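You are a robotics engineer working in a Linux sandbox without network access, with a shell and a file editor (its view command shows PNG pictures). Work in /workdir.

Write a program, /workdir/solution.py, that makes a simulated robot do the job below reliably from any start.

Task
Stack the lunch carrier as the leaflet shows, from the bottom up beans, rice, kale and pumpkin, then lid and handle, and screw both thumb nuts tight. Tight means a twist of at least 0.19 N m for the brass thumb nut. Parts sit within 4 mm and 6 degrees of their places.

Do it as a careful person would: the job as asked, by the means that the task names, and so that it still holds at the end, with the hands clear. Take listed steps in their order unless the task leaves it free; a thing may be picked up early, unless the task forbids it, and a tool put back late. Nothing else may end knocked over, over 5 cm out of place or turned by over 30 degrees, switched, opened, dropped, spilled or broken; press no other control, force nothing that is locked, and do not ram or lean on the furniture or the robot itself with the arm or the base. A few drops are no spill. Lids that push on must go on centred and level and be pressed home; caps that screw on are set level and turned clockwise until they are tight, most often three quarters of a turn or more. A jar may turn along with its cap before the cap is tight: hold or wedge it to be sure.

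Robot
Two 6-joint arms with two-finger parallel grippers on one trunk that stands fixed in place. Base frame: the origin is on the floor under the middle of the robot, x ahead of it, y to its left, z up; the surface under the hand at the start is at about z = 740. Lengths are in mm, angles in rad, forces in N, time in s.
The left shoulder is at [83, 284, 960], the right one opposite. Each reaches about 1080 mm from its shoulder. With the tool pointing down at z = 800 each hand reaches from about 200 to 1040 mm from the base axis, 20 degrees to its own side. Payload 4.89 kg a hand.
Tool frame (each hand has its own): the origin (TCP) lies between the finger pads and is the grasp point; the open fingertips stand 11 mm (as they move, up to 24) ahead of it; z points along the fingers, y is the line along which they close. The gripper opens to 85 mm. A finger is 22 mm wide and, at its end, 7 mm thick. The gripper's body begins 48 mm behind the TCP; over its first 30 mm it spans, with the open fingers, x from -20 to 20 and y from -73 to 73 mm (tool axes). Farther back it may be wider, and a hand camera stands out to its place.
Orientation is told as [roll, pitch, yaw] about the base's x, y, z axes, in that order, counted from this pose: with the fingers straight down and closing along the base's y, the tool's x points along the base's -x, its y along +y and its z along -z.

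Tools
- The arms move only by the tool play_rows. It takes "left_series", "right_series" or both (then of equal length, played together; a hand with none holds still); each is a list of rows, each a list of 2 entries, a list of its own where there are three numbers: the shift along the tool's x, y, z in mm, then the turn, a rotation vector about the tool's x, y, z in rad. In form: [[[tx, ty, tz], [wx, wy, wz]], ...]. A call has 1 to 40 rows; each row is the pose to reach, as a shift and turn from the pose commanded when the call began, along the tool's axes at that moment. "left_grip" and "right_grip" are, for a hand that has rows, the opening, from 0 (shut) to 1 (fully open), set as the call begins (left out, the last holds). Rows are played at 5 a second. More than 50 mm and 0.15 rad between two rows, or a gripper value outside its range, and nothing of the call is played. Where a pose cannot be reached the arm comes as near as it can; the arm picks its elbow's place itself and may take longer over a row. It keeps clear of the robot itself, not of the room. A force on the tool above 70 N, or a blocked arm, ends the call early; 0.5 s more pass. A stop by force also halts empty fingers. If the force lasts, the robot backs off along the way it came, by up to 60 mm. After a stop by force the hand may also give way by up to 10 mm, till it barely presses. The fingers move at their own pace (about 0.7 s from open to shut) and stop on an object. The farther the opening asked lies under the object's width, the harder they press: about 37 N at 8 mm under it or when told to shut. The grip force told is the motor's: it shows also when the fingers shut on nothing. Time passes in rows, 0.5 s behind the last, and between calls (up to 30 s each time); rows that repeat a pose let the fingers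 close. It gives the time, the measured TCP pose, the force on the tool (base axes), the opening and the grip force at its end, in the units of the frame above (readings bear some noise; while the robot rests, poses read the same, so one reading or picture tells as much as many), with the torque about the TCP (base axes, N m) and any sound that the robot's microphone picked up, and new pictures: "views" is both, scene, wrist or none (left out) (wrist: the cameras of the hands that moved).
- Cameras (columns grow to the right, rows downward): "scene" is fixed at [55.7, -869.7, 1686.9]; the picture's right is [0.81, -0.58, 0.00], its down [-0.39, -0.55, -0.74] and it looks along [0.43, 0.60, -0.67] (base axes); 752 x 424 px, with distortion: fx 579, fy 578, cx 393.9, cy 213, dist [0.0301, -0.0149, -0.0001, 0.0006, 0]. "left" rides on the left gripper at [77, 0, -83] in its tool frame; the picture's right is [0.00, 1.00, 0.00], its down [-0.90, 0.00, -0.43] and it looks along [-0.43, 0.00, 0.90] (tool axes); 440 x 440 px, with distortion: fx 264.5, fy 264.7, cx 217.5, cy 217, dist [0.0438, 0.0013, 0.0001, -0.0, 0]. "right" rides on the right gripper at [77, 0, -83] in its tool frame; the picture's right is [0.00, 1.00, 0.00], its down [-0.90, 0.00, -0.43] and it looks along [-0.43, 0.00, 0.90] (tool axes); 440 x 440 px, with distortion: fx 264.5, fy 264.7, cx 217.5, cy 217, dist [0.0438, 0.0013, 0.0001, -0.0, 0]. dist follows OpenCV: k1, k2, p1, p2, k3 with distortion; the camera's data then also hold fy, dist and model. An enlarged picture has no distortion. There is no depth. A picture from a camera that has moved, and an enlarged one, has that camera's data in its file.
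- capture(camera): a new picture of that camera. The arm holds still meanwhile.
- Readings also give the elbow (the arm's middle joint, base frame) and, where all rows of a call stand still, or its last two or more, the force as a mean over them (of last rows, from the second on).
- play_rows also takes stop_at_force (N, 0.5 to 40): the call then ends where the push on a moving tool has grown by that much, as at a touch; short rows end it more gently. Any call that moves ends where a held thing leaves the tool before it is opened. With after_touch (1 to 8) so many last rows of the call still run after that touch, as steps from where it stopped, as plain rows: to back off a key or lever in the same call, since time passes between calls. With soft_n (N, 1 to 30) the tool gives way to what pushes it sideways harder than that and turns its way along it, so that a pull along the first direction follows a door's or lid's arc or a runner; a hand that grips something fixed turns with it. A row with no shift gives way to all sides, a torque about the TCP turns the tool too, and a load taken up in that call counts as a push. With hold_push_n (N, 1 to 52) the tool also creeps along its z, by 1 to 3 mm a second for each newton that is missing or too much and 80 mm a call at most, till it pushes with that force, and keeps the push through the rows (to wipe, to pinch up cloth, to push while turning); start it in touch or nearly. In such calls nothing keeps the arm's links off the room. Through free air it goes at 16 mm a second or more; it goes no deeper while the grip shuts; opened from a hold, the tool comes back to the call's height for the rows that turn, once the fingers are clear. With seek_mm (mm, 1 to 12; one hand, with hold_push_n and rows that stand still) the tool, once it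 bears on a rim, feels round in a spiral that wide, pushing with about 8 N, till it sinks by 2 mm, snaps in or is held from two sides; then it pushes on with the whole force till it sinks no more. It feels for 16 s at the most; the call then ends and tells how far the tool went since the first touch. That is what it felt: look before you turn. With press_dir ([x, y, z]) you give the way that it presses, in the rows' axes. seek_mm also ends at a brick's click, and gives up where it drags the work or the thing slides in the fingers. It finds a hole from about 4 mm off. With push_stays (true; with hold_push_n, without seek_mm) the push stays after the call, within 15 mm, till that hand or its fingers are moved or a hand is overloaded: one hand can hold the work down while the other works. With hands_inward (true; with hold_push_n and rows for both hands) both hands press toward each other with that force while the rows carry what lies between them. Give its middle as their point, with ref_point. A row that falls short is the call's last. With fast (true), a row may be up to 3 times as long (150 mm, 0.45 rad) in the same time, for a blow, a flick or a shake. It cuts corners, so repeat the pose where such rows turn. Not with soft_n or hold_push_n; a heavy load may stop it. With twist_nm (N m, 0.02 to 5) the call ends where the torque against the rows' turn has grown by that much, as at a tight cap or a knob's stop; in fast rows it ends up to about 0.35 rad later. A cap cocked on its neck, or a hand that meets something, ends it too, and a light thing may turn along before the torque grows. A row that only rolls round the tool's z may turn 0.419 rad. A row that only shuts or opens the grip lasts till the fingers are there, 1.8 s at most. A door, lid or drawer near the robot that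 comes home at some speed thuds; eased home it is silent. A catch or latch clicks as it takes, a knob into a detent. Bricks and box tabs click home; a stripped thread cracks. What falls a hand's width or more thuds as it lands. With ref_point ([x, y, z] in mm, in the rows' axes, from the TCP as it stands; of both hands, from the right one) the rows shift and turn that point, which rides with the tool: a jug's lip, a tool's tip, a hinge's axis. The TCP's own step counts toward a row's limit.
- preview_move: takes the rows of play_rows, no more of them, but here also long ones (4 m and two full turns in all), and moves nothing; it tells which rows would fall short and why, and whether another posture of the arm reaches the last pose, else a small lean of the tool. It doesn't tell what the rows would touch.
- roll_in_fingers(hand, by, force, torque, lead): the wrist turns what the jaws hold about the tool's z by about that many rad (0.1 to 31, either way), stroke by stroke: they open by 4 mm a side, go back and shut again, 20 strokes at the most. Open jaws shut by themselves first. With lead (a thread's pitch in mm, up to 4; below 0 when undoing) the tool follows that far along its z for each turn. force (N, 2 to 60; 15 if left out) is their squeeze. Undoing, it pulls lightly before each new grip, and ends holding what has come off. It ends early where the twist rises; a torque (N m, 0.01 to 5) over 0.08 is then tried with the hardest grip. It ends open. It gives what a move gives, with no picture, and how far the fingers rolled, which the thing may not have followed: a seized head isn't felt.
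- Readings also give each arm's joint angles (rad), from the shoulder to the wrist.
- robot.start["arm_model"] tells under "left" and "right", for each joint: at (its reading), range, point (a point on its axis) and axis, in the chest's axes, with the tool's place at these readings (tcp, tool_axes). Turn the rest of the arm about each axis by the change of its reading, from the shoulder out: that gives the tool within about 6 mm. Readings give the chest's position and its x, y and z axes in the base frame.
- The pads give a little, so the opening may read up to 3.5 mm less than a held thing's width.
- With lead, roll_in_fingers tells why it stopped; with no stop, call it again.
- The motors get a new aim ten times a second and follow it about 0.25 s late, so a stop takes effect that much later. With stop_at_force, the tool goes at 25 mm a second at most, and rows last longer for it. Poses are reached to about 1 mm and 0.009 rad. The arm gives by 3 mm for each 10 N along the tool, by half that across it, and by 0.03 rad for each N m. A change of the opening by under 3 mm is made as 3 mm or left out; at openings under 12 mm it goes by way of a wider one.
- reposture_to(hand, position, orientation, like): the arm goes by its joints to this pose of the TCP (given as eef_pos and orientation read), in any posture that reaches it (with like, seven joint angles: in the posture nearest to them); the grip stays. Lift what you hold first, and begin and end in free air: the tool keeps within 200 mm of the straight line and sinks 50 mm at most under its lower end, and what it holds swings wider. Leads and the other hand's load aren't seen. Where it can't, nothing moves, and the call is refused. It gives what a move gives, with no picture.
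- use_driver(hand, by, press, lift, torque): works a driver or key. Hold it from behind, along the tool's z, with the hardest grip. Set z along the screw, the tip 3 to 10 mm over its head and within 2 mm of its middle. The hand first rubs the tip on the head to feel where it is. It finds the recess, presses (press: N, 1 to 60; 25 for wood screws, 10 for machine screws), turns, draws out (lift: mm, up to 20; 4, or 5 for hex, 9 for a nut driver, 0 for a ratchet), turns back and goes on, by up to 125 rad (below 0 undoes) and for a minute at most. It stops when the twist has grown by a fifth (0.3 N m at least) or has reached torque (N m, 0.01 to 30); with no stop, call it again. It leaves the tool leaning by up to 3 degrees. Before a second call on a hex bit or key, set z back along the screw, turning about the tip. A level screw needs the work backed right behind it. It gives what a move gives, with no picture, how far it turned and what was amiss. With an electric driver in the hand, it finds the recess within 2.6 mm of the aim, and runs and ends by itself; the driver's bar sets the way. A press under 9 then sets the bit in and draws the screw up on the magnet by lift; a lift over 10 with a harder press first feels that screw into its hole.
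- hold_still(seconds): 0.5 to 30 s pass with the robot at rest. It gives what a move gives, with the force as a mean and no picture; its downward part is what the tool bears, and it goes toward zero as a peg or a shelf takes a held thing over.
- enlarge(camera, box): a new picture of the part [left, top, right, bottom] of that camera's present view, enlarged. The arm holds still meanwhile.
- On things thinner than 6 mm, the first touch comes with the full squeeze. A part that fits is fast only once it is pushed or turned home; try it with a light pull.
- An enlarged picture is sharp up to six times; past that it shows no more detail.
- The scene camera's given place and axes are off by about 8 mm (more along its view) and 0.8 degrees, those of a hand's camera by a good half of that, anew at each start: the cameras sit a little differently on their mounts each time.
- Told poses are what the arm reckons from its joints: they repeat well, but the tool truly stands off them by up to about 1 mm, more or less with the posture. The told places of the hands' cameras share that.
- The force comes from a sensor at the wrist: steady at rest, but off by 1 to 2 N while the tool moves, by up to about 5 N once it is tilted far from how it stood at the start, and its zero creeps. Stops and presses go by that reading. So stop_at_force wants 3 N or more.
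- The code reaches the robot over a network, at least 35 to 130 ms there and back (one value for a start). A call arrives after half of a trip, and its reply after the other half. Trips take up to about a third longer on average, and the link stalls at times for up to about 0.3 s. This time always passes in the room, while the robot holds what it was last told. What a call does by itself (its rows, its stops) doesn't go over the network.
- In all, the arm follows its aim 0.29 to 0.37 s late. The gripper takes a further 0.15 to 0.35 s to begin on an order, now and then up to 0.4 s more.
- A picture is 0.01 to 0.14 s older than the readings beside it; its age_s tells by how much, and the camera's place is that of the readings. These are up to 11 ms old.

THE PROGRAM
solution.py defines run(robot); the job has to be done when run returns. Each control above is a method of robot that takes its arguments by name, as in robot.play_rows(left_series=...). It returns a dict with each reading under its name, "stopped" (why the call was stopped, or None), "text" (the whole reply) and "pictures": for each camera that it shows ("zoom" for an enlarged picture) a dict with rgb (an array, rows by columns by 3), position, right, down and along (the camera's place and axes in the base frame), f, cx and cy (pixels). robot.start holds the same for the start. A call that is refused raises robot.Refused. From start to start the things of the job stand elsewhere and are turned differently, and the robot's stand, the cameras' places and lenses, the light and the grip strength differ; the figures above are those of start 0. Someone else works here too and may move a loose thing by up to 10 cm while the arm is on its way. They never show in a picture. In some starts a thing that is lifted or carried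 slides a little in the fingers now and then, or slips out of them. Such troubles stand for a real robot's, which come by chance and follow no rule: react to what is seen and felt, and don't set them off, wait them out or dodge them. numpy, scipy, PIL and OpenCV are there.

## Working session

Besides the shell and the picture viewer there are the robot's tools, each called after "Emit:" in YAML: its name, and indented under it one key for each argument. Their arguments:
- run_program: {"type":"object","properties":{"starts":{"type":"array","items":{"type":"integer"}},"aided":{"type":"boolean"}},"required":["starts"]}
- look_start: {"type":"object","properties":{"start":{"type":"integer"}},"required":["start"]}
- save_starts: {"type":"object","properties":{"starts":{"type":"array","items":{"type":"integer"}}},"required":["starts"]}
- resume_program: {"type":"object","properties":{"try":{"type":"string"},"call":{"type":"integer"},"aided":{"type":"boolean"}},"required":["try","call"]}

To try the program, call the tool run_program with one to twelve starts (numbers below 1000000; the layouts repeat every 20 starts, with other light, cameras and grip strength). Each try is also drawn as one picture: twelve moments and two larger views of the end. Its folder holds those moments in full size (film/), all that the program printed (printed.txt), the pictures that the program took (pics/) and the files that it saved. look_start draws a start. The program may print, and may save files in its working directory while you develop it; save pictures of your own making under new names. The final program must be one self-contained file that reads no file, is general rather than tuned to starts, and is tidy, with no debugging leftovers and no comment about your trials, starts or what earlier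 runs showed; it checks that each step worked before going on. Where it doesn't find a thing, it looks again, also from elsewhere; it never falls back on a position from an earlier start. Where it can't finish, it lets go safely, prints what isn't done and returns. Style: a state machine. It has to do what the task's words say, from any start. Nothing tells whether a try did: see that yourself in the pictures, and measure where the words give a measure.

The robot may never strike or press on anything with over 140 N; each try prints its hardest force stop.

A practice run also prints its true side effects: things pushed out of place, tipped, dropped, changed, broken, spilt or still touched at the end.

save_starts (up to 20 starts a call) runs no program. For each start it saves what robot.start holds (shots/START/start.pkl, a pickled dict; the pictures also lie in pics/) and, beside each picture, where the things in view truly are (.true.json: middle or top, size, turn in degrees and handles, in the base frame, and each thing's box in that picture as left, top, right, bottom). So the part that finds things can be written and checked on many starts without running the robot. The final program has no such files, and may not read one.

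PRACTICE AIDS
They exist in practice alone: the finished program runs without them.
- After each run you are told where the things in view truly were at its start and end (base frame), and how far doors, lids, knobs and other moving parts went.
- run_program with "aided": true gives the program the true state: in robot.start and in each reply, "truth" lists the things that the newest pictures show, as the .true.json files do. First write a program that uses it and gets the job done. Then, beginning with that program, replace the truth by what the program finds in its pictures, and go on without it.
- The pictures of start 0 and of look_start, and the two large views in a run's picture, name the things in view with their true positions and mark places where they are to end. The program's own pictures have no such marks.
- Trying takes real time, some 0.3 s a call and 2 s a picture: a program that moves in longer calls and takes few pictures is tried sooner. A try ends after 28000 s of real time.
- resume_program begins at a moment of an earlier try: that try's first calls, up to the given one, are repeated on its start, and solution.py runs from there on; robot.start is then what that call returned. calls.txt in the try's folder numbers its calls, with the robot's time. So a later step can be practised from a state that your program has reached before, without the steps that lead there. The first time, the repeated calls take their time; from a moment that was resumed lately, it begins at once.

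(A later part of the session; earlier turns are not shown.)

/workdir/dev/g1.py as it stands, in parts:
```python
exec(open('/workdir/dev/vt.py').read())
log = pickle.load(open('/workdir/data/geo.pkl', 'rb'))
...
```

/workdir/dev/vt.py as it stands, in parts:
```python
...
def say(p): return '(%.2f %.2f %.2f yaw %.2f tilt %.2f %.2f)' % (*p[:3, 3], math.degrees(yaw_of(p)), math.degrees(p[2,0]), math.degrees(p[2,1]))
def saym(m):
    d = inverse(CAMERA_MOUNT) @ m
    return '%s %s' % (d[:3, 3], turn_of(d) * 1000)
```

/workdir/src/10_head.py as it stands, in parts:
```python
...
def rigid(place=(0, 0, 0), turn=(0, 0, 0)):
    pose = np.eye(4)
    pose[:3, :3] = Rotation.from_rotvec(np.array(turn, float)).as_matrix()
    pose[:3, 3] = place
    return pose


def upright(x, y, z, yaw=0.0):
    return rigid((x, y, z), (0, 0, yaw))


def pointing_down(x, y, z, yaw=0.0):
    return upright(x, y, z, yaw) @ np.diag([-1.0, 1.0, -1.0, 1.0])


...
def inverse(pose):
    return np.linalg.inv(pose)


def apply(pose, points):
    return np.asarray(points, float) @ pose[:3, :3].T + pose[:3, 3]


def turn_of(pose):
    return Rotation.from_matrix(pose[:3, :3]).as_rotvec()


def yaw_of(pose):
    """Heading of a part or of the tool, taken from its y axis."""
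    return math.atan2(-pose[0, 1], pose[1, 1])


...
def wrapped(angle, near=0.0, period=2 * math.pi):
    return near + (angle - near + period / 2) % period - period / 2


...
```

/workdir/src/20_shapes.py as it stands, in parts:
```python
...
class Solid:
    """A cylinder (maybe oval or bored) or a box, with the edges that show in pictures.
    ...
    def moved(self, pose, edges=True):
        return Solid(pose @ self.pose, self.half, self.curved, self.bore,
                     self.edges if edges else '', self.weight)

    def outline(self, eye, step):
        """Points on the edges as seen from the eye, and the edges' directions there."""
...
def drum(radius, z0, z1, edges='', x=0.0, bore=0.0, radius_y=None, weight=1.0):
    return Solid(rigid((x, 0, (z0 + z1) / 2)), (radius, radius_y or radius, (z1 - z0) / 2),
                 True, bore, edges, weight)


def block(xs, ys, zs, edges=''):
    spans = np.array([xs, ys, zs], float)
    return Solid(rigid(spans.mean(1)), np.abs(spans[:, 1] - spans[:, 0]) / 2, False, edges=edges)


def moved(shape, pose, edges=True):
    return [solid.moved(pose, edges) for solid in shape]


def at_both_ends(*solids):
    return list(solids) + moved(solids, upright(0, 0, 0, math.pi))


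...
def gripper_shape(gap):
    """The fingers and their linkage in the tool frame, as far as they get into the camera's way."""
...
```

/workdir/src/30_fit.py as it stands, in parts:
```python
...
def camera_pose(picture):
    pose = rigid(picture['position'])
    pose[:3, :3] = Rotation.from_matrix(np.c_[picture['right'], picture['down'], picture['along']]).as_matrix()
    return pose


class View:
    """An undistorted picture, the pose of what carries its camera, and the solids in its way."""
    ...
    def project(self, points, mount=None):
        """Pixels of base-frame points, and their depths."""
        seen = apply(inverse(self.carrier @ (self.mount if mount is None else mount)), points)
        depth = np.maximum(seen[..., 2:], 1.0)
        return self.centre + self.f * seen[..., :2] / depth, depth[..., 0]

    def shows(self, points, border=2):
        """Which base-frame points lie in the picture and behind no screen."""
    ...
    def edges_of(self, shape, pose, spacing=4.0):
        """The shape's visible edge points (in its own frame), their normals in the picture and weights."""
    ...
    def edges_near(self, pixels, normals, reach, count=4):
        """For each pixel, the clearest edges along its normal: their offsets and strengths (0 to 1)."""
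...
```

View /workdir/v/a.png

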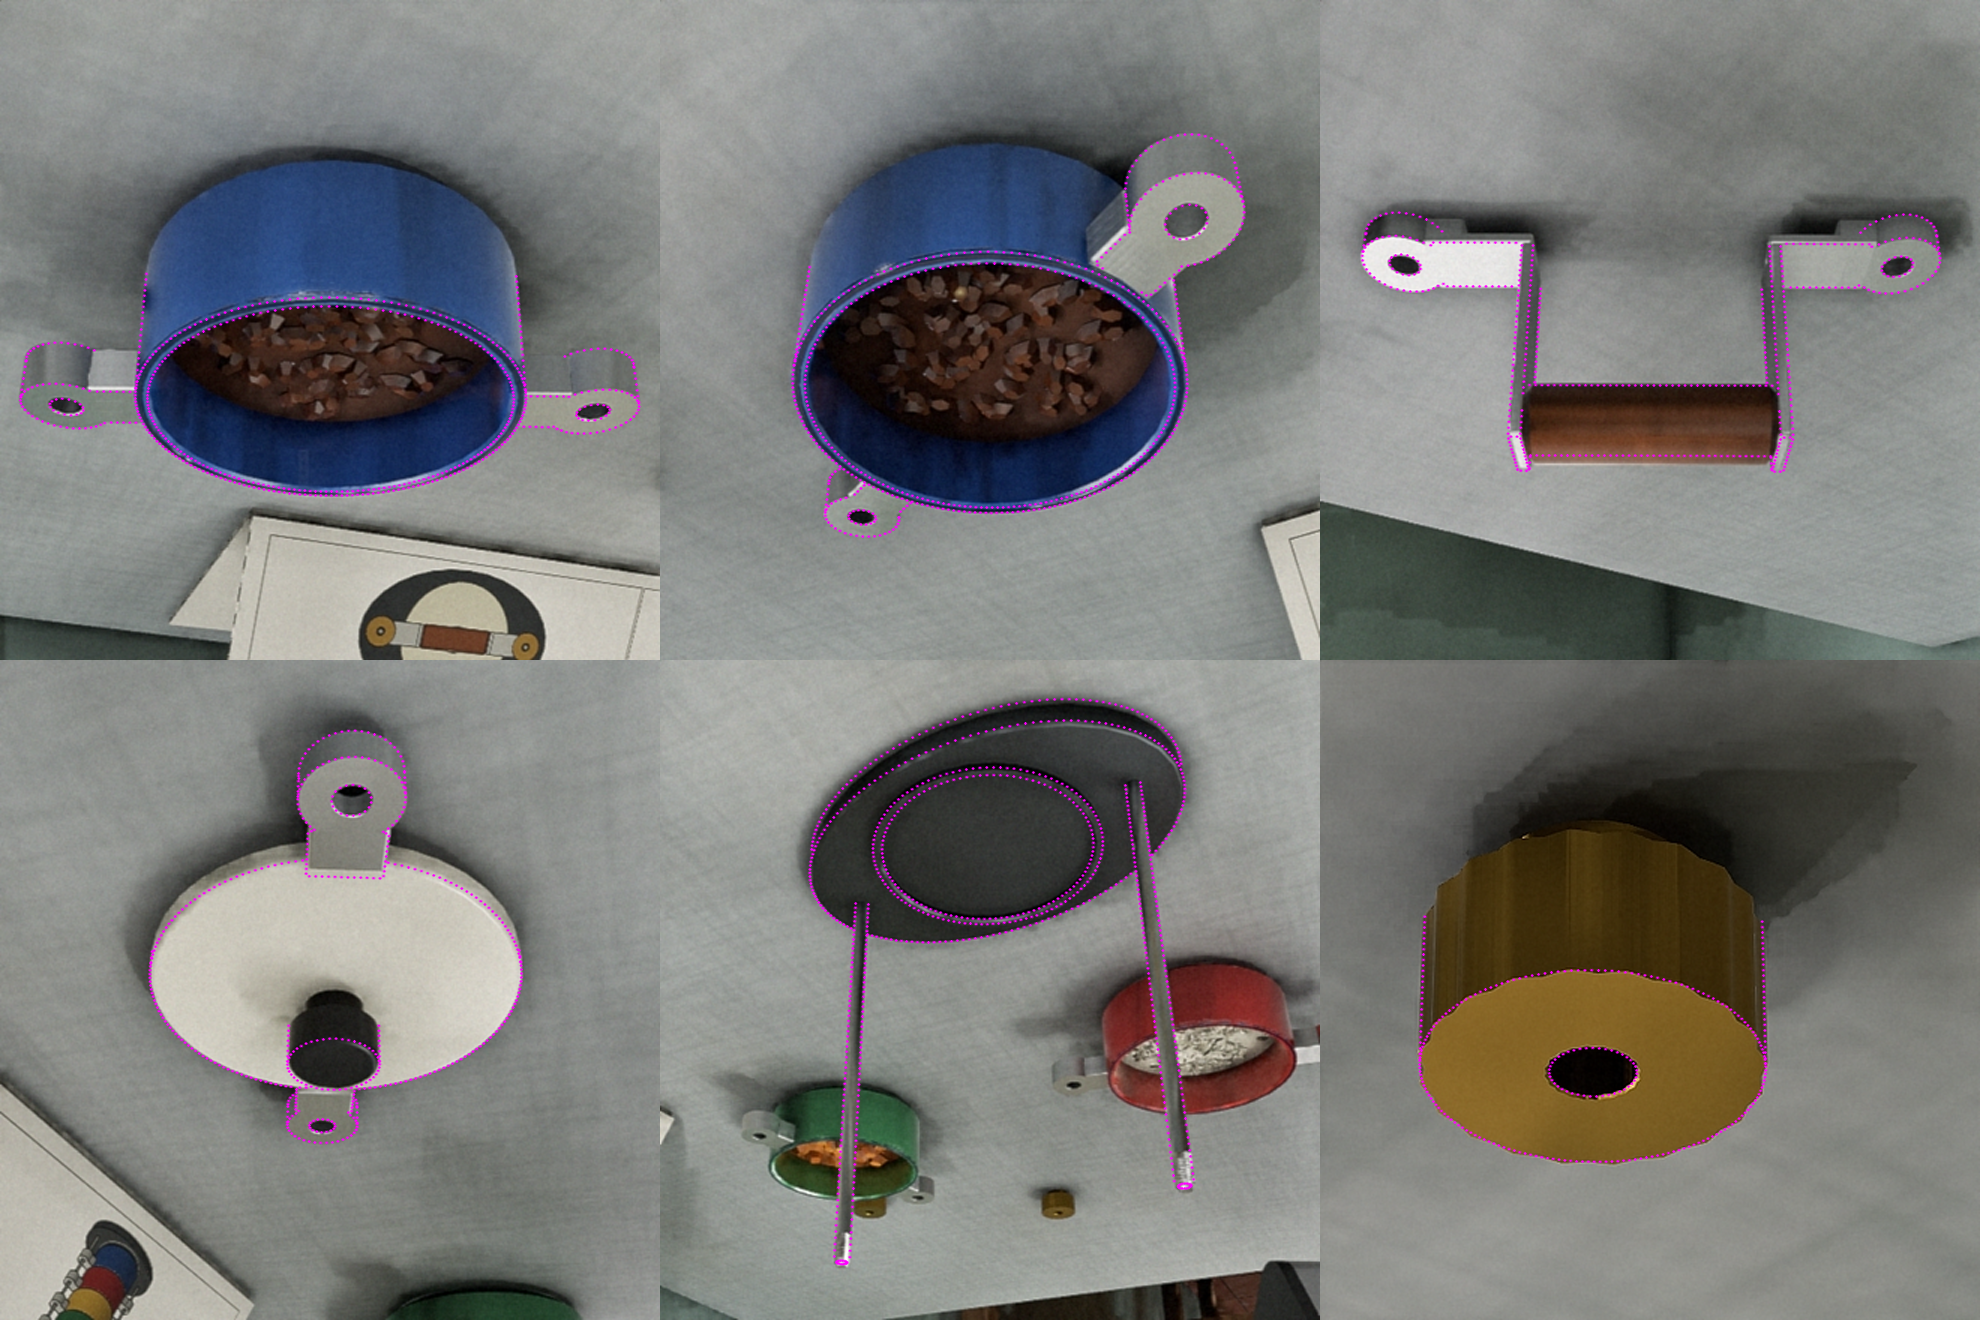

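```bash
cd /workdir
cat > dev/ba.py <<'EOF'
exec(open('/workdir/dev/vt.py').read())
D0 = dict(ear=69, t_r=50, t_rs=50, t_top=42, t_bore=47, t_lo=6, e_r=11.5, e_bore=4.25, te0=28, te1=40, tn=8,
          l_r=50, l0=6, l1=12, k_r=12, k0=23, k1=36, le0=6, le1=14, ln=9, lnx=46,
          b_z=59, b_r=9.5, he1=8, hp=9, hu0=32, hu1=35, hu=9, htop=68,
          n_r=12.8, n_b=3.25, n0=4, n1=17, fa=88, fb=60, f1=12, r_o=50, r_i=46, r1=16, rod=3, thr=3, tip=2, top=189, th0=178)
def build(d):
    g = type('o', (), d)
    return dict(
     tin=[drum(g.t_r, 30, g.t_top, 'ti', bore=g.t_bore), drum(g.t_rs, g.t_lo, 29, 'bs', bore=46), drum(46, 0, 20)] + at_both_ends(
        drum(g.e_r, g.te0, g.te1, 'tbsi', g.ear, g.e_bore, weight=2), block((50, 60), (-g.tn, g.tn), (g.te0, g.te1), 't')),
     lid=[drum(g.l_r, g.l0, g.l1, 'tsb'), drum(45, 0, 5), drum(7, 12, 22), drum(g.k_r, g.k0, g.k1, 'tsb')] + at_both_ends(
        drum(g.e_r, g.le0, g.le1, 'tbsi', g.ear, g.e_bore, weight=2), block((g.lnx, 60), (-g.ln, g.ln), (g.le0, g.le1), 't')),
     handle=[Solid(rigid((0, 0, g.b_z), (0, math.pi / 2, 0)), (g.b_r, g.b_r, 31), True, edges='s')] + at_both_ends(
        drum(g.e_r, 0, g.he1, 'tbsi', g.ear, g.e_bore, weight=2), block((32, 60), (-g.hp, g.hp), (5, g.he1), 't'), block((48, 60), (-8, 8), (0, 5)),
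        block((g.hu0, g.hu1), (-g.hu, g.hu), (8, g.htop), 'ts')),
     nut=[drum(g.n_r, g.n0, g.n1, 'tbsi', bore=g.n_b), drum(8, 0, 3)],
     frame=[drum(g.fa, 0, g.f1, 'tb', radius_y=g.fb), drum(g.r_o, 12, g.r1, 'ti', bore=g.r_i)] + at_both_ends(
        drum(g.rod, 12, 177, 's', g.ear), drum(g.thr, g.th0, 187.5, 's', g.ear, weight=3), drum(g.tip, 188, g.top, 't', g.ear)))
def outline_all(shape, eye, steps):
    return np.concatenate([s.outline(eye, st)[0] for s, st in zip(shape, steps) if s.edges])
def ba(groups, mounts, d, fixed=(), blurs=(3, 2, 1.5, 1, 1, 1), dsig=0.7):
    """groups: list of dict(kind, pose, views=[(view, mountkey)], slack)"""
    keys = [k for k in d if k not in fixed]; mk = list(mounts)
    n = len(keys) + 6 * len(mk) + 6 * len(groups)
    sig = np.r_[[dsig] * len(keys), [4, 4, 4, .008, .008, .008] * len(mk), np.concatenate([g['slack'] for g in groups])]
    x = np.zeros(n); o1 = len(keys); o2 = o1 + 6 * len(mk)
    for blur in blurs:
        v = x * sig
        dd = dict(d); dd.update({k: d[k] + v[i] for i, k in enumerate(keys)})
        S = build(dd); Sp = [build({**dd, k: dd[k] + 1e-4}) for k in keys]
        H = np.eye(n); b = -x.copy(); ms = []
        for gi, g in enumerate(groups):
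            pv = v[o2 + 6 * gi:o2 + 6 * gi + 6]; P = lambda q: g['pose'] @ rigid(q[:3], q[3:])
            g['now'] = P(pv); shape = S[g['kind']]; mm = []
            for view, key in g['views']:
                mi = o1 + 6 * mk.index(key); mv = v[mi:mi + 6]; M = lambda q: mounts[key] @ rigid(q[:3], q[3:])
                view.mount = M(mv)
                pts, nrm, w = view.edges_of(shape + g.get('extra', []), g['now'])
                if not len(pts): continue
                eye = apply(inverse(g['now']), view.eye)
                steps = [4 * np.linalg.norm(eye - s.pose[:3, 3]) / view.f for s in shape]
                allp = outline_all(shape, eye, steps)
                idx = np.argmin(((pts[:, None] - allp[None]) ** 2).sum(2), 1)
                pix, dep = view.project(apply(g['now'], pts))
                J = np.zeros((len(pts), n)); pr = lambda p, pose, m: ((view.project(apply(pose, p), m)[0] - pix) * nrm).sum(1)
                for i, k in enumerate(keys):
                    q = outline_all(Sp[i][g['kind']], eye, steps)
                    if q.shape == allp.shape and np.any(q != allp): J[:, i] = pr(q[idx], g['now'], None) / 1e-4 * sig[i]
                for i in range(6):
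                    e = np.eye(6)[i] * 1e-3
                    J[:, mi + i] = pr(pts, g['now'], M(mv + e * sig[mi + i])) * 1e3
                    J[:, o2 + 6 * gi + i] = pr(pts, P(pv + e * sig[o2 + 6 * gi + i]), None) * 1e3
                off, st = view.edges_near(pix, nrm, 3 * blur)
                odds = st * np.exp(-.5 * (off / np.maximum(blur, .12 * view.f / dep)[:, None]) ** 2); tr = odds / (odds.sum(1, keepdims=True) + .1)
                gain = w / (1.0 * blur) ** 2
                H += J.T @ (J * (gain * tr.sum(1))[:, None]); b += J.T @ (gain * (tr * off).sum(1)); mm.append(np.average(odds.max(1) > .25, weights=w))
            g['match'] = np.round(mm, 2)
        x += np.linalg.solve(H, b)
    sd = np.sqrt(np.diag(np.linalg.inv(H))) * sig; v = x * sig
    return {**d, **{k: d[k] + v[i] for i, k in enumerate(keys)}}, dict(zip(keys, sd)), {k: mounts[k] @ rigid(v[o1 + 6 * i:o1 + 6 * i + 3], v[o1 + 6 * i + 3:o1 + 6 * i + 6]) for i, k in enumerate(mk)}
EOF
cat > dev/g2.py <<'EOF'
exec(open('/workdir/dev/ba.py').read())
log = pickle.load(open('/workdir/data/geo.pkl', 'rb')); fits = pickle.load(open('/workdir/data/geo_fit.pkl', 'rb'))
def mk(e):
    T = camera_pose(e['pic']) @ inverse(CAMERA_MOUNT); T[:3, 3] = e['p']
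    return View(e['pic'], T, CAMERA_MOUNT, moved(gripper_shape(85), T))
groups = []
for name, kind in (('blue', 'tin'), ('handle', 'handle'), ('lid', 'lid'), ('frame', 'frame'), ('nut', 'nut'), ('green', 'tin')):
    p = fits[name][0]
    groups.append(dict(name=name, kind=kind, pose=upright(*p[:3, 3], yaw_of(p)), views=[(mk(e), e['side']) for e in log if e['tag'] == name], slack=[2, 2, 1, .002, .002, .02]))
mounts = dict(right=fits['blue'][1], left=fits['green'][1])
d = D0
for rep in range(2):
    d, sd, mounts = ba(groups, mounts, d, fixed=('t_top', 'k1', 'htop', 'n1', 'top', 'th0'), blurs=(5, 4, 3, 2, 1.5, 1, 1, 1) if rep == 0 else (1.5, 1, 1, 1))
    for g in groups: g['pose'] = upright(*g['now'][:3, 3], yaw_of(g['now']))
print(' '.join('%s=%.2f(%.2f)' % (k, d[k], sd[k]) for k in sd))
for k in mounts: print(k, saym(mounts[k]))
for g in groups: print(g['name'], say(g['now']), g['match'])
EOF
python3 dev/g2.py
```

```text
ear=69.66(0.03) t_r=48.48(0.02) t_rs=50.49(0.03) t_bore=48.48(0.02) t_lo=5.75(0.06) e_r=11.69(0.01) e_bore=4.04(0.01) te0=28.06(0.04) te1=40.04(0.02) tn=9.00(0.03) l_r=50.55(0.03) l0=6.73(0.08) l1=11.97(0.06) k_r=11.62(0.02) k0=25.61(0.10) le0=6.81(0.08) le1=14.84(0.06) ln=9.09(0.04) lnx=48.86(0.06) b_z=60.39(0.06) b_r=10.20(0.02) he1=9.84(0.06) hp=10.23(0.04) hu0=32.37(0.03) hu1=35.05(0.03) hu=9.88(0.03) n_r=13.26(0.01) n_b=3.44(0.01) n0=4.93(0.02) fa=87.89(0.05) fb=59.94(0.05) f1=9.74(0.09) r_o=48.33(0.06) r_i=47.36(0.06) r1=11.30(0.11) rod=2.74(0.02) thr=3.00(0.03) tip=2.10(0.06)
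right [ 0.72 -3.17 -8.32] [-0.02  0.72 -5.61]
left [ 4.7  -0.14 -1.97] [-6.35  2.27 -1.26]
blue (796.39 -356.87 740.17 yaw 114.57 tilt 0.07 -0.04) [0.96 0.93 0.97 0.96 0.95]
handle (742.05 -560.79 737.86 yaw -144.17 tilt -0.02 0.03) [0.94 0.93 0.92 0.93 0.91]
lid (811.41 -141.92 739.18 yaw -108.09 tilt -0.04 -0.01) [0.97 0.94 0.87 0.96 0.89]
frame (611.73 -62.20 740.36 yaw 7.35 tilt -0.06 0.03) [0.91 0.92 0.95 0.95 0.97]
nut (728.44 340.71 739.98 yaw -27.43 tilt -0.12 -0.04) [0.74 0.93 0.88 0.88]
green (811.15 151.76 739.82 yaw -71.25 tilt 0.06 0.08) [0.95 0.9  0.97 0.97 0.96]
```

```bash
cd /workdir
cat > src/50_hand.py <<'EOF'

# ---------------------------------------------------------------- one arm

class Setback(Exception):
    """A step didn't work out; the message says how."""


class Hand:
    """An arm with its gripper and camera. Poses are those of the tool, in the base frame."""

    def __init__(self, robot, side):
        self.robot, self.side = robot, side
        self.outward = 1 if side == 'left' else -1
        self.mount = CAMERA_MOUNT
        self.lens = robot.start['pictures'][side]
        self.load = []                      # the solids that it holds, in the tool frame
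        self.note(robot.start)

    def note(self, reply):
        """Take over this arm's readings from a reply."""
        def read(name):
            return reply[f'{self.side}_{name}']

        turn = Rotation.from_euler('xyz', read('orientation')).as_rotvec()
        self.pose = rigid(read('eef_pos'), turn) @ pointing_down(0, 0, 0)
        self.force = np.array(read('contact_force'), float)
        self.twist = float(read('moment')[2])
        self.gap = float(read('finger_gap'))
        return reply

    def play(self, rows, opening=None, **options):
        """Play rows (poses relative to the present one); tells why they were stopped, if so."""
        options[f'{self.side}_series'] = [[row[:3, 3].tolist(), turn_of(row).tolist()] for row in rows]
        if opening is not None:
            options[f'{self.side}_grip'] = min(1.0, opening / 85.0)
        return self.note(self.robot.play_rows(**options))['stopped']

    def rows_to(self, goal, pace):
        """A straight, gently starting and ending path; the wrist never turns through its dead sector."""
        start = self.pose
        yaws = [wrapped(yaw_of(pose), -0.3 * self.outward) for pose in (start, goal)]
        tilts = [turn_of(inverse(pointing_down(0, 0, 0, yaw)) @ pose) for yaw, pose in zip(yaws, (start, goal))]
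        way = np.linalg.norm(goal[:3, 3] - start[:3, 3])
        turn = abs(yaws[1] - yaws[0]) + np.linalg.norm(tilts[1] - tilts[0])
        count = math.ceil(max(way / pace, turn / 0.13, 0.1))
        speeds = [1.0] * count if count < 3 else [0.4] + [1.0] * count + [0.4]
        rows = []
        for share in np.cumsum(speeds) / sum(speeds):
            place, yaw, tilt = (a + share * (b - a) for a, b in ((start[:3, 3], goal[:3, 3]), yaws, tilts))
            rows.append(inverse(start) @ pointing_down(*place, yaw) @ rigid(turn=tilt))
        return rows

    def go(self, goal, pace=40.0, opening=None, **options):
        """Move to a pose, by pace mm a row at most; tells why it was stopped, if so."""
        while True:
            rows = self.rows_to(goal, pace)
            stopped = self.play(rows[:22], opening, **options)
            if stopped or len(rows) <= 22:
                return stopped

    def travel(self, goal, opening=None):
        """A move through free air, which has to arrive."""
        stopped = self.go(goal, 28.0 if self.load else 45.0, opening)
        if stopped or np.linalg.norm(self.pose[:3, 3] - goal[:3, 3]) > 12:
            raise Setback(f'the {self.side} hand did not arrive ({stopped or "out of reach"})')

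    def settle(self, goal, within=0.3):
        """Arrive, and take out what error is left."""
        self.travel(goal)
        for _ in range(3):
            error = inverse(goal) @ self.pose
            if max(np.linalg.norm(error[:2, 3]), EAR * np.linalg.norm(turn_of(error))) < within:
                break
            self.travel(goal)

    def set_jaws(self, opening):
        return self.play([np.eye(4)] * 3, opening)

    def look(self, points=None):
        """A view of the given base-frame points, enlarged to fit them, or else the whole picture."""
        width = self.lens['rgb'].shape[1]
        corner, side = np.zeros(2), width
        if points is not None:
            pixels = np.clip(View(self.lens, self.pose, self.mount).project(points)[0], 0, width)
            side = int(np.clip(np.ptp(pixels, axis=0).max() * 1.06 + 8, width / 6 + 1, width))
            corner = np.clip((pixels.min(0) + pixels.max(0) - side) / 2, 0, width - side)
        left, top = (int(value) for value in corner)
        picture = self.robot.enlarge(camera=self.side, box=[left, top, left + side, top + side])['pictures']['zoom']
        self.pose[:3, :3] = (camera_pose(picture) @ inverse(CAMERA_MOUNT))[:3, :3]     # finer than the reading
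        screens = moved(gripper_shape(self.gap) + self.load, self.pose)
        return View(picture, self.pose.copy(), self.mount, screens)

EOF
cat > dev/c2.py <<'EOF'
import pickle
def run(robot):
    log = []
    def truth(name): return [x for x in robot.capture(camera='scene')['truth'] if name in x['name']]
    real = robot.enlarge
    last = {}
    def enl(**k):
        last['r'] = real(**k); return last['r']
    robot.enlarge = enl
    def shot(h, tag, pts=None):
        v = h.look(pts)
        log.append(dict(tag=tag, side=h.side, pic=last['r']['pictures']['zoom'], truth=last['r']['truth'], tool=v.carrier, gap=h.gap))
    hands = [Hand(robot, 'left'), Hand(robot, 'right')]
    allt = {t['name']: t for t in robot.start['truth']}
    F = allt['lunch carrier frame']; fx, fy = F['centre'][:2]; fa = math.radians(F['yaw'])
    for h in hands:
        h.set_jaws(0); h.play([np.eye(4)] * 2); print(h.side, 'shut', robot.hold_still(seconds=0.5)[h.side + '_grip_force'], end=' ')
        for x in (715, 505):
            h.travel(pointing_down(x, 270 * h.outward, 1180), opening=85); shot(h, 'survey')
        h.travel(pointing_down(340, h.outward * max(430, h.outward * fy + 350), 1180))
    frame = upright(fx, fy, TABLE, fa)
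    box = apply(frame, [(sx * 92, sy * 64, 0) for sx in (-1, 1) for sy in (-1, 1)] + [(sx * 80, sy * 10, 197) for sx in (-1, 1) for sy in (-1, 1)])
    for h in hands:
        park = h.pose.copy()
        mid = -0.3 * h.outward
        for yaw, x, y, z in ((-1.9, 30, -50, 1040), (-1.0, 10, 60, 1075), (0, -25, 0, 1120), (0.0, 20, -70, 1050), (1.0, 35, 0, 1030), (1.9, 15, 55, 1060)):
            h.travel(pointing_down(fx, fy, z, mid + yaw) @ rigid((-x, -y, 0))); h.play([np.eye(4)])
            shot(h, 'calib', box)
            for s in (-1, 1):
                pts = apply(frame, [(s * EAR + dx, dy, z) for dx in (-12, 12) for dy in (-12, 12) for z in (150, 200)])
                if View(h.lens, h.pose, h.mount, moved(gripper_shape(85), h.pose)).shows(apply(frame, [(s * EAR, 0, 185)])).all(): shot(h, 'tip', pts)
        h.travel(park)
    pickle.dump(log, open('log.pkl', 'wb'))
EOF
cat src/*.py dev/c2.py > solution.py
```

```text
(no output)
```

Emit:
run_program:
  starts: [20,21,22,23,24,25,26,27,28,29]
  aided: true

```text
start 20: the program ran to its end; ended at 78 s after 78 calls; force stops 0; side effects: none; picture: runs/016_start20/film.png
truly, at the start (base frame, mm): lunch carrier frame middle [512.0, 243.0, 834.0], turned -148.0 degrees; blue bean tin middle [677.0, -142.0, 761.0], turned -80.0 degrees; red rice tin middle [597.0, 492.0, 761.0], turned 95.0 degrees; yellow kale tin middle [484.0, -184.0, 761.0], turned -96.0 degrees; green pumpkin tin middle [748.0, 305.0, 761.0], turned -166.0 degrees; lunch carrier lid middle [733.0, 120.0, 758.0], turned -66.0 degrees; lunch carrier handle middle [613.0, -348.0, 774.0], turned 86.0 degrees; brass thumb nut middle [761.0, 420.0, 748.0], turned -148.0 degrees; brass thumb nut middle [530.0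, 55.0, 748.0], turned 22.0 degrees
truly, at the end (base frame, mm): lunch carrier frame middle [512.0, 243.0, 834.0], turned -148.0 degrees; blue bean tin middle [677.0, -142.0, 761.0], turned -80.0 degrees; red rice tin middle [597.0, 492.0, 761.0], turned 95.0 degrees; yellow kale tin middle [484.0, -184.0, 761.0], turned -96.0 degrees; green pumpkin tin middle [748.0, 305.0, 761.0], turned -166.0 degrees; lunch carrier lid middle [733.0, 120.0, 758.0], turned -66.0 degrees; lunch carrier handle middle [613.0, -348.0, 774.0], turned 86.0 degrees; brass thumb nut middle [761.0, 420.0, 748.0], turned -148.0 degrees; brass thumb nut middle [530.0, 55.0, 748.0], turned 22.0 degrees
left shut 28.5 right shut 27.9

start 21: the program ran to its end; ended at 75 s after 78 calls; force stops 0; side effects: none; picture: runs/016_start21/film.png
truly, at the start (base frame, mm): lunch carrier frame middle [503.0, 3.0, 834.0], turned -87.0 degrees; blue bean tin middle [714.0, -241.0, 761.0], turned -104.0 degrees; red rice tin middle [461.0, 326.0, 761.0], turned -68.0 degrees; yellow kale tin middle [516.0, -222.0, 761.0], turned 135.0 degrees; green pumpkin tin middle [619.0, 215.0, 761.0], turned -102.0 degrees; lunch carrier lid middle [726.0, 11.0, 758.0], turned -86.0 degrees; lunch carrier handle middle [683.0, -468.0, 774.0], turned -39.0 degrees; brass thumb nut middle [779.0, 236.0, 748.0], turned 124.0 degrees; brass thumb nut middle [773.0, 303.0, 748.0], turned 47.0 degrees; lunch carrier leaflet middle [914.0, -48.0, 873.0], turned -90.0 degrees
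truly, at the end (base frame, mm): lunch carrier frame middle [503.0, 3.0, 834.0], turned -87.0 degrees; blue bean tin middle [714.0, -241.0, 761.0], turned -104.0 degrees; red rice tin middle [461.0, 326.0, 761.0], turned -68.0 degrees; yellow kale tin middle [516.0, -222.0, 761.0], turned 135.0 degrees; green pumpkin tin middle [619.0, 215.0, 761.0], turned -102.0 degrees; lunch carrier lid middle [726.0, 11.0, 758.0], turned -86.0 degrees; lunch carrier handle middle [683.0, -468.0, 774.0], turned -39.0 degrees; brass thumb nut middle [779.0, 236.0, 748.0], turned 124.0 degrees; brass thumb nut middle [773.0, 303.0, 748.0], turned 47.0 degrees
left shut 14.7 right shut 23.6

start 22: the program ran to its end; ended at 82 s after 78 calls; force stops 0; side effects: none; picture: runs/016_start22/film.png
truly, at the start (base frame, mm): lunch carrier frame middle [544.0, -45.0, 834.0], turned 114.0 degrees; blue bean tin middle [753.0, -187.0, 761.0], turned -67.0 degrees; red rice tin middle [630.0, 212.0, 761.0], turned 165.0 degrees; yellow kale tin middle [554.0, -306.0, 761.0], turned 173.0 degrees; green pumpkin tin middle [908.0, 320.0, 761.0], turned 169.0 degrees; lunch carrier lid middle [758.0, 36.0, 758.0], turned 102.0 degrees; lunch carrier handle middle [921.0, -368.0, 774.0], turned 72.0 degrees; brass thumb nut middle [672.0, 350.0, 748.0], turned 170.0 degrees; brass thumb nut middle [755.0, 306.0, 748.0], turned 2.0 degrees
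truly, at the end (base frame, mm): lunch carrier frame middle [544.0, -45.0, 834.0], turned 114.0 degrees; blue bean tin middle [753.0, -187.0, 761.0], turned -67.0 degrees; red rice tin middle [630.0, 212.0, 761.0], turned 165.0 degrees; yellow kale tin middle [554.0, -306.0, 761.0], turned 173.0 degrees; green pumpkin tin middle [908.0, 320.0, 761.0], turned 169.0 degrees; lunch carrier lid middle [758.0, 36.0, 758.0], turned 102.0 degrees; lunch carrier handle middle [921.0, -368.0, 774.0], turned 72.0 degrees; brass thumb nut middle [672.0, 350.0, 748.0], turned 170.0 degrees; brass thumb nut middle [755.0, 306.0, 748.0], turned 2.0 degrees
left shut 21.8 right shut 20.9

start 23: the program ran to its end; ended at 79 s after 78 calls; force stops 0; side effects: none; picture: runs/016_start23/film.png
truly, at the start (base frame, mm): lunch carrier frame middle [573.0, -57.0, 834.0], turned 174.0 degrees; blue bean tin middle [781.0, -365.0, 761.0], turned 175.0 degrees; red rice tin middle [588.0, 205.0, 761.0], turned -61.0 degrees; yellow kale tin middle [535.0, -267.0, 761.0], turned -82.0 degrees; green pumpkin tin middle [760.0, 208.0, 761.0], turned -106.0 degrees; lunch carrier lid middle [773.0, -163.0, 758.0], turned 105.0 degrees; lunch carrier handle middle [575.0, -395.0, 774.0], turned -175.0 degrees; brass thumb nut middle [902.0, 181.0, 748.0], turned 122.0 degrees; brass thumb nut middle [643.0, 357.0, 748.0], turned -89.0 degrees
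truly, at the end (base frame, mm): lunch carrier frame middle [573.0, -57.0, 834.0], turned 174.0 degrees; blue bean tin middle [781.0, -365.0, 761.0], turned 175.0 degrees; red rice tin middle [588.0, 205.0, 761.0], turned -61.0 degrees; yellow kale tin middle [535.0, -267.0, 761.0], turned -82.0 degrees; green pumpkin tin middle [760.0, 208.0, 761.0], turned -106.0 degrees; lunch carrier lid middle [773.0, -163.0, 758.0], turned 105.0 degrees; lunch carrier handle middle [575.0, -395.0, 774.0], turned -175.0 degrees; brass thumb nut middle [902.0, 181.0, 748.0], turned 122.0 degrees; brass thumb nut middle [643.0, 357.0, 748.0], turned -89.0 degrees
left shut 15.7 right shut 16.4

start 24: the program ran to its end; ended at 79 s after 78 calls; force stops 0; side effects: none; picture: runs/016_start24/film.png
truly, at the start (base frame, mm): lunch carrier frame middle [547.0, -143.0, 834.0], turned 50.0 degrees; blue bean tin middle [655.0, -432.0, 761.0], turned -81.0 degrees; red rice tin middle [725.0, 56.0, 761.0], turned -177.0 degrees; yellow kale tin middle [430.0, -379.0, 761.0], turned -60.0 degrees; green pumpkin tin middle [702.0, 319.0, 761.0], turned -23.0 degrees; lunch carrier lid middle [736.0, -107.0, 758.0], turned -75.0 degrees; lunch carrier handle middle [770.0, -310.0, 774.0], turned -101.0 degrees; brass thumb nut middle [463.0, 115.0, 748.0], turned 135.0 degrees; brass thumb nut middle [652.0, 191.0, 748.0], turned -24.0 degrees
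truly, at the end (base frame, mm): lunch carrier frame middle [547.0, -143.0, 834.0], turned 50.0 degrees; blue bean tin middle [655.0, -432.0, 761.0], turned -81.0 degrees; red rice tin middle [725.0, 56.0, 761.0], turned -177.0 degrees; yellow kale tin middle [430.0, -379.0, 761.0], turned -60.0 degrees; green pumpkin tin middle [702.0, 319.0, 761.0], turned -23.0 degrees; lunch carrier lid middle [736.0, -107.0, 758.0], turned -75.0 degrees; lunch carrier handle middle [770.0, -310.0, 774.0], turned -101.0 degrees; brass thumb nut middle [463.0, 115.0, 748.0], turned 135.0 degrees; brass thumb nut middle [652.0, 191.0, 748.0], turned -24.0 degrees
left shut 17.8 right shut 16.2

start 25: the program ran to its end; ended at 78 s after 78 calls; force stops 0; side effects: none; picture: runs/016_start25/film.png
truly, at the start (base frame, mm): lunch carrier frame middle [612.0, -63.0, 834.0], turned 7.0 degrees; blue bean tin middle [797.0, -357.0, 761.0], turned 115.0 degrees; red rice tin middle [567.0, 120.0, 761.0], turned 170.0 degrees; yellow kale tin middle [516.0, -224.0, 761.0], turned -13.0 degrees; green pumpkin tin middle [811.0, 152.0, 761.0], turned -71.0 degrees; lunch carrier lid middle [812.0, -143.0, 758.0], turned -108.0 degrees; lunch carrier handle middle [742.0, -561.0, 774.0], turned -144.0 degrees; brass thumb nut middle [729.0, 340.0, 748.0], turned -26.0 degrees; brass thumb nut middle [863.0, 277.0, 748.0], turned -142.0 degrees
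truly, at the end (base frame, mm): lunch carrier frame middle [612.0, -63.0, 834.0], turned 7.0 degrees; blue bean tin middle [797.0, -357.0, 761.0], turned 115.0 degrees; red rice tin middle [567.0, 120.0, 761.0], turned 170.0 degrees; yellow kale tin middle [516.0, -224.0, 761.0], turned -13.0 degrees; green pumpkin tin middle [811.0, 152.0, 761.0], turned -71.0 degrees; lunch carrier lid middle [812.0, -143.0, 758.0], turned -108.0 degrees; lunch carrier handle middle [742.0, -561.0, 774.0], turned -144.0 degrees; brass thumb nut middle [729.0, 340.0, 748.0], turned -26.0 degrees; brass thumb nut middle [863.0, 277.0, 748.0], turned -142.0 degrees
left shut 32.6 right shut 23.1

start 26: the program ran to its end; ended at 80 s after 78 calls; force stops 0; side effects: none; picture: runs/016_start26/film.png
truly, at the start (base frame, mm): lunch carrier frame middle [597.0, 37.0, 834.0], turned -115.0 degrees; blue bean tin middle [807.0, -223.0, 761.0], turned 179.0 degrees; red rice tin middle [508.0, 394.0, 761.0], turned 132.0 degrees; yellow kale tin middle [520.0, -233.0, 761.0], turned 74.0 degrees; green pumpkin tin middle [763.0, 137.0, 761.0], turned -85.0 degrees; lunch carrier lid middle [783.0, -52.0, 758.0], turned -86.0 degrees; lunch carrier handle middle [900.0, -379.0, 774.0], turned -12.0 degrees; brass thumb nut middle [854.0, 124.0, 748.0], turned -138.0 degrees; brass thumb nut middle [869.0, 214.0, 748.0], turned 147.0 degrees
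truly, at the end (base frame, mm): lunch carrier frame middle [597.0, 37.0, 834.0], turned -115.0 degrees; blue bean tin middle [807.0, -223.0, 761.0], turned 179.0 degrees; red rice tin middle [508.0, 394.0, 761.0], turned 132.0 degrees; yellow kale tin middle [520.0, -233.0, 761.0], turned 74.0 degrees; green pumpkin tin middle [763.0, 137.0, 761.0], turned -85.0 degrees; lunch carrier lid middle [783.0, -52.0, 758.0], turned -86.0 degrees; lunch carrier handle middle [900.0, -379.0, 774.0], turned -12.0 degrees; brass thumb nut middle [854.0, 124.0, 748.0], turned -138.0 degrees; brass thumb nut middle [869.0, 214.0, 748.0], turned 147.0 degrees
left shut 32.3 right shut 21.9

start 27: the program ran to its end; ended at 80 s after 78 calls; force stops 0; side effects: none; picture: runs/016_start27/film.png
truly, at the start (base frame, mm): lunch carrier frame middle [554.0, -51.0, 834.0], turned -10.0 degrees; blue bean tin middle [788.0, -238.0, 761.0], turned 103.0 degrees; red rice tin middle [569.0, 178.0, 761.0], turned 69.0 degrees; yellow kale tin middle [517.0, -274.0, 761.0], turned -104.0 degrees; green pumpkin tin middle [748.0, 216.0, 761.0], turned -81.0 degrees; lunch carrier lid middle [770.0, -38.0, 758.0], turned -13.0 degrees; lunch carrier handle middle [785.0, -495.0, 774.0], turned -136.0 degrees; brass thumb nut middle [777.0, 399.0, 748.0], turned -105.0 degrees; brass thumb nut middle [542.0, 360.0, 748.0], turned -47.0 degrees
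truly, at the end (base frame, mm): lunch carrier frame middle [554.0, -51.0, 834.0], turned -10.0 degrees; blue bean tin middle [788.0, -238.0, 761.0], turned 103.0 degrees; red rice tin middle [569.0, 178.0, 761.0], turned 69.0 degrees; yellow kale tin middle [517.0, -274.0, 761.0], turned -104.0 degrees; green pumpkin tin middle [748.0, 216.0, 761.0], turned -81.0 degrees; lunch carrier lid middle [770.0, -38.0, 758.0], turned -13.0 degrees; lunch carrier handle middle [785.0, -495.0, 774.0], turned -136.0 degrees; brass thumb nut middle [777.0, 399.0, 748.0], turned -105.0 degrees; brass thumb nut middle [542.0, 360.0, 748.0], turned -47.0 degrees
left shut 28.3 right shut 28.9

start 28: the program ran to its end; ended at 78 s after 78 calls; force stops 0; side effects: none; picture: runs/016_start28/film.png
truly, at the start (base frame, mm): lunch carrier frame middle [514.0, 16.0, 834.0], turned -127.0 degrees; blue bean tin middle [782.0, -188.0, 761.0], turned 14.0 degrees; red rice tin middle [605.0, 271.0, 761.0], turned 169.0 degrees; yellow kale tin middle [557.0, -237.0, 761.0], turned -148.0 degrees; green pumpkin tin middle [802.0, 225.0, 761.0], turned -79.0 degrees; lunch carrier lid middle [721.0, -8.0, 758.0], turned 132.0 degrees; lunch carrier handle middle [597.0, -427.0, 774.0], turned -116.0 degrees; brass thumb nut middle [854.0, 354.0, 748.0], turned -101.0 degrees; brass thumb nut middle [759.0, 400.0, 748.0], turned 87.0 degrees
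truly, at the end (base frame, mm): lunch carrier frame middle [514.0, 16.0, 834.0], turned -127.0 degrees; blue bean tin middle [782.0, -188.0, 761.0], turned 14.0 degrees; red rice tin middle [605.0, 271.0, 761.0], turned 169.0 degrees; yellow kale tin middle [557.0, -237.0, 761.0], turned -148.0 degrees; green pumpkin tin middle [802.0, 225.0, 761.0], turned -79.0 degrees; lunch carrier lid middle [721.0, -8.0, 758.0], turned 132.0 degrees; lunch carrier handle middle [597.0, -427.0, 774.0], turned -116.0 degrees; brass thumb nut middle [854.0, 354.0, 748.0], turned -101.0 degrees; brass thumb nut middle [759.0, 400.0, 748.0], turned 87.0 degrees
left shut 23.0 right shut 18.3

start 29: the program ran to its end; ended at 81 s after 78 calls; force stops 0; side effects: none; picture: runs/016_start29/film.png
truly, at the start (base frame, mm): lunch carrier frame middle [518.0, 71.0, 834.0], turned -167.0 degrees; blue bean tin middle [692.0, -95.0, 761.0], turned -85.0 degrees; red rice tin middle [447.0, 224.0, 761.0], turned -1.0 degrees; yellow kale tin middle [550.0, -118.0, 761.0], turned 76.0 degrees; green pumpkin tin middle [734.0, 318.0, 761.0], turned -79.0 degrees; lunch carrier lid middle [737.0, 108.0, 758.0], turned -92.0 degrees; lunch carrier handle middle [528.0, -329.0, 774.0], turned 133.0 degrees; brass thumb nut middle [594.0, 256.0, 748.0], turned 62.0 degrees; brass thumb nut middle [510.0, 365.0, 748.0], turned -149.0 degrees
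truly, at the end (base frame, mm): lunch carrier frame middle [518.0, 71.0, 834.0], turned -167.0 degrees; blue bean tin middle [692.0, -95.0, 761.0], turned -85.0 degrees; red rice tin middle [447.0, 224.0, 761.0], turned -1.0 degrees; yellow kale tin middle [550.0, -118.0, 761.0], turned 76.0 degrees; green pumpkin tin middle [734.0, 318.0, 761.0], turned -79.0 degrees; lunch carrier lid middle [737.0, 108.0, 758.0], turned -92.0 degrees; lunch carrier handle middle [528.0, -329.0, 774.0], turned 133.0 degrees; brass thumb nut middle [594.0, 256.0, 748.0], turned 62.0 degrees; brass thumb nut middle [510.0, 365.0, 748.0], turned -149.0 degrees
left shut 33.7 right shut 32.9
```

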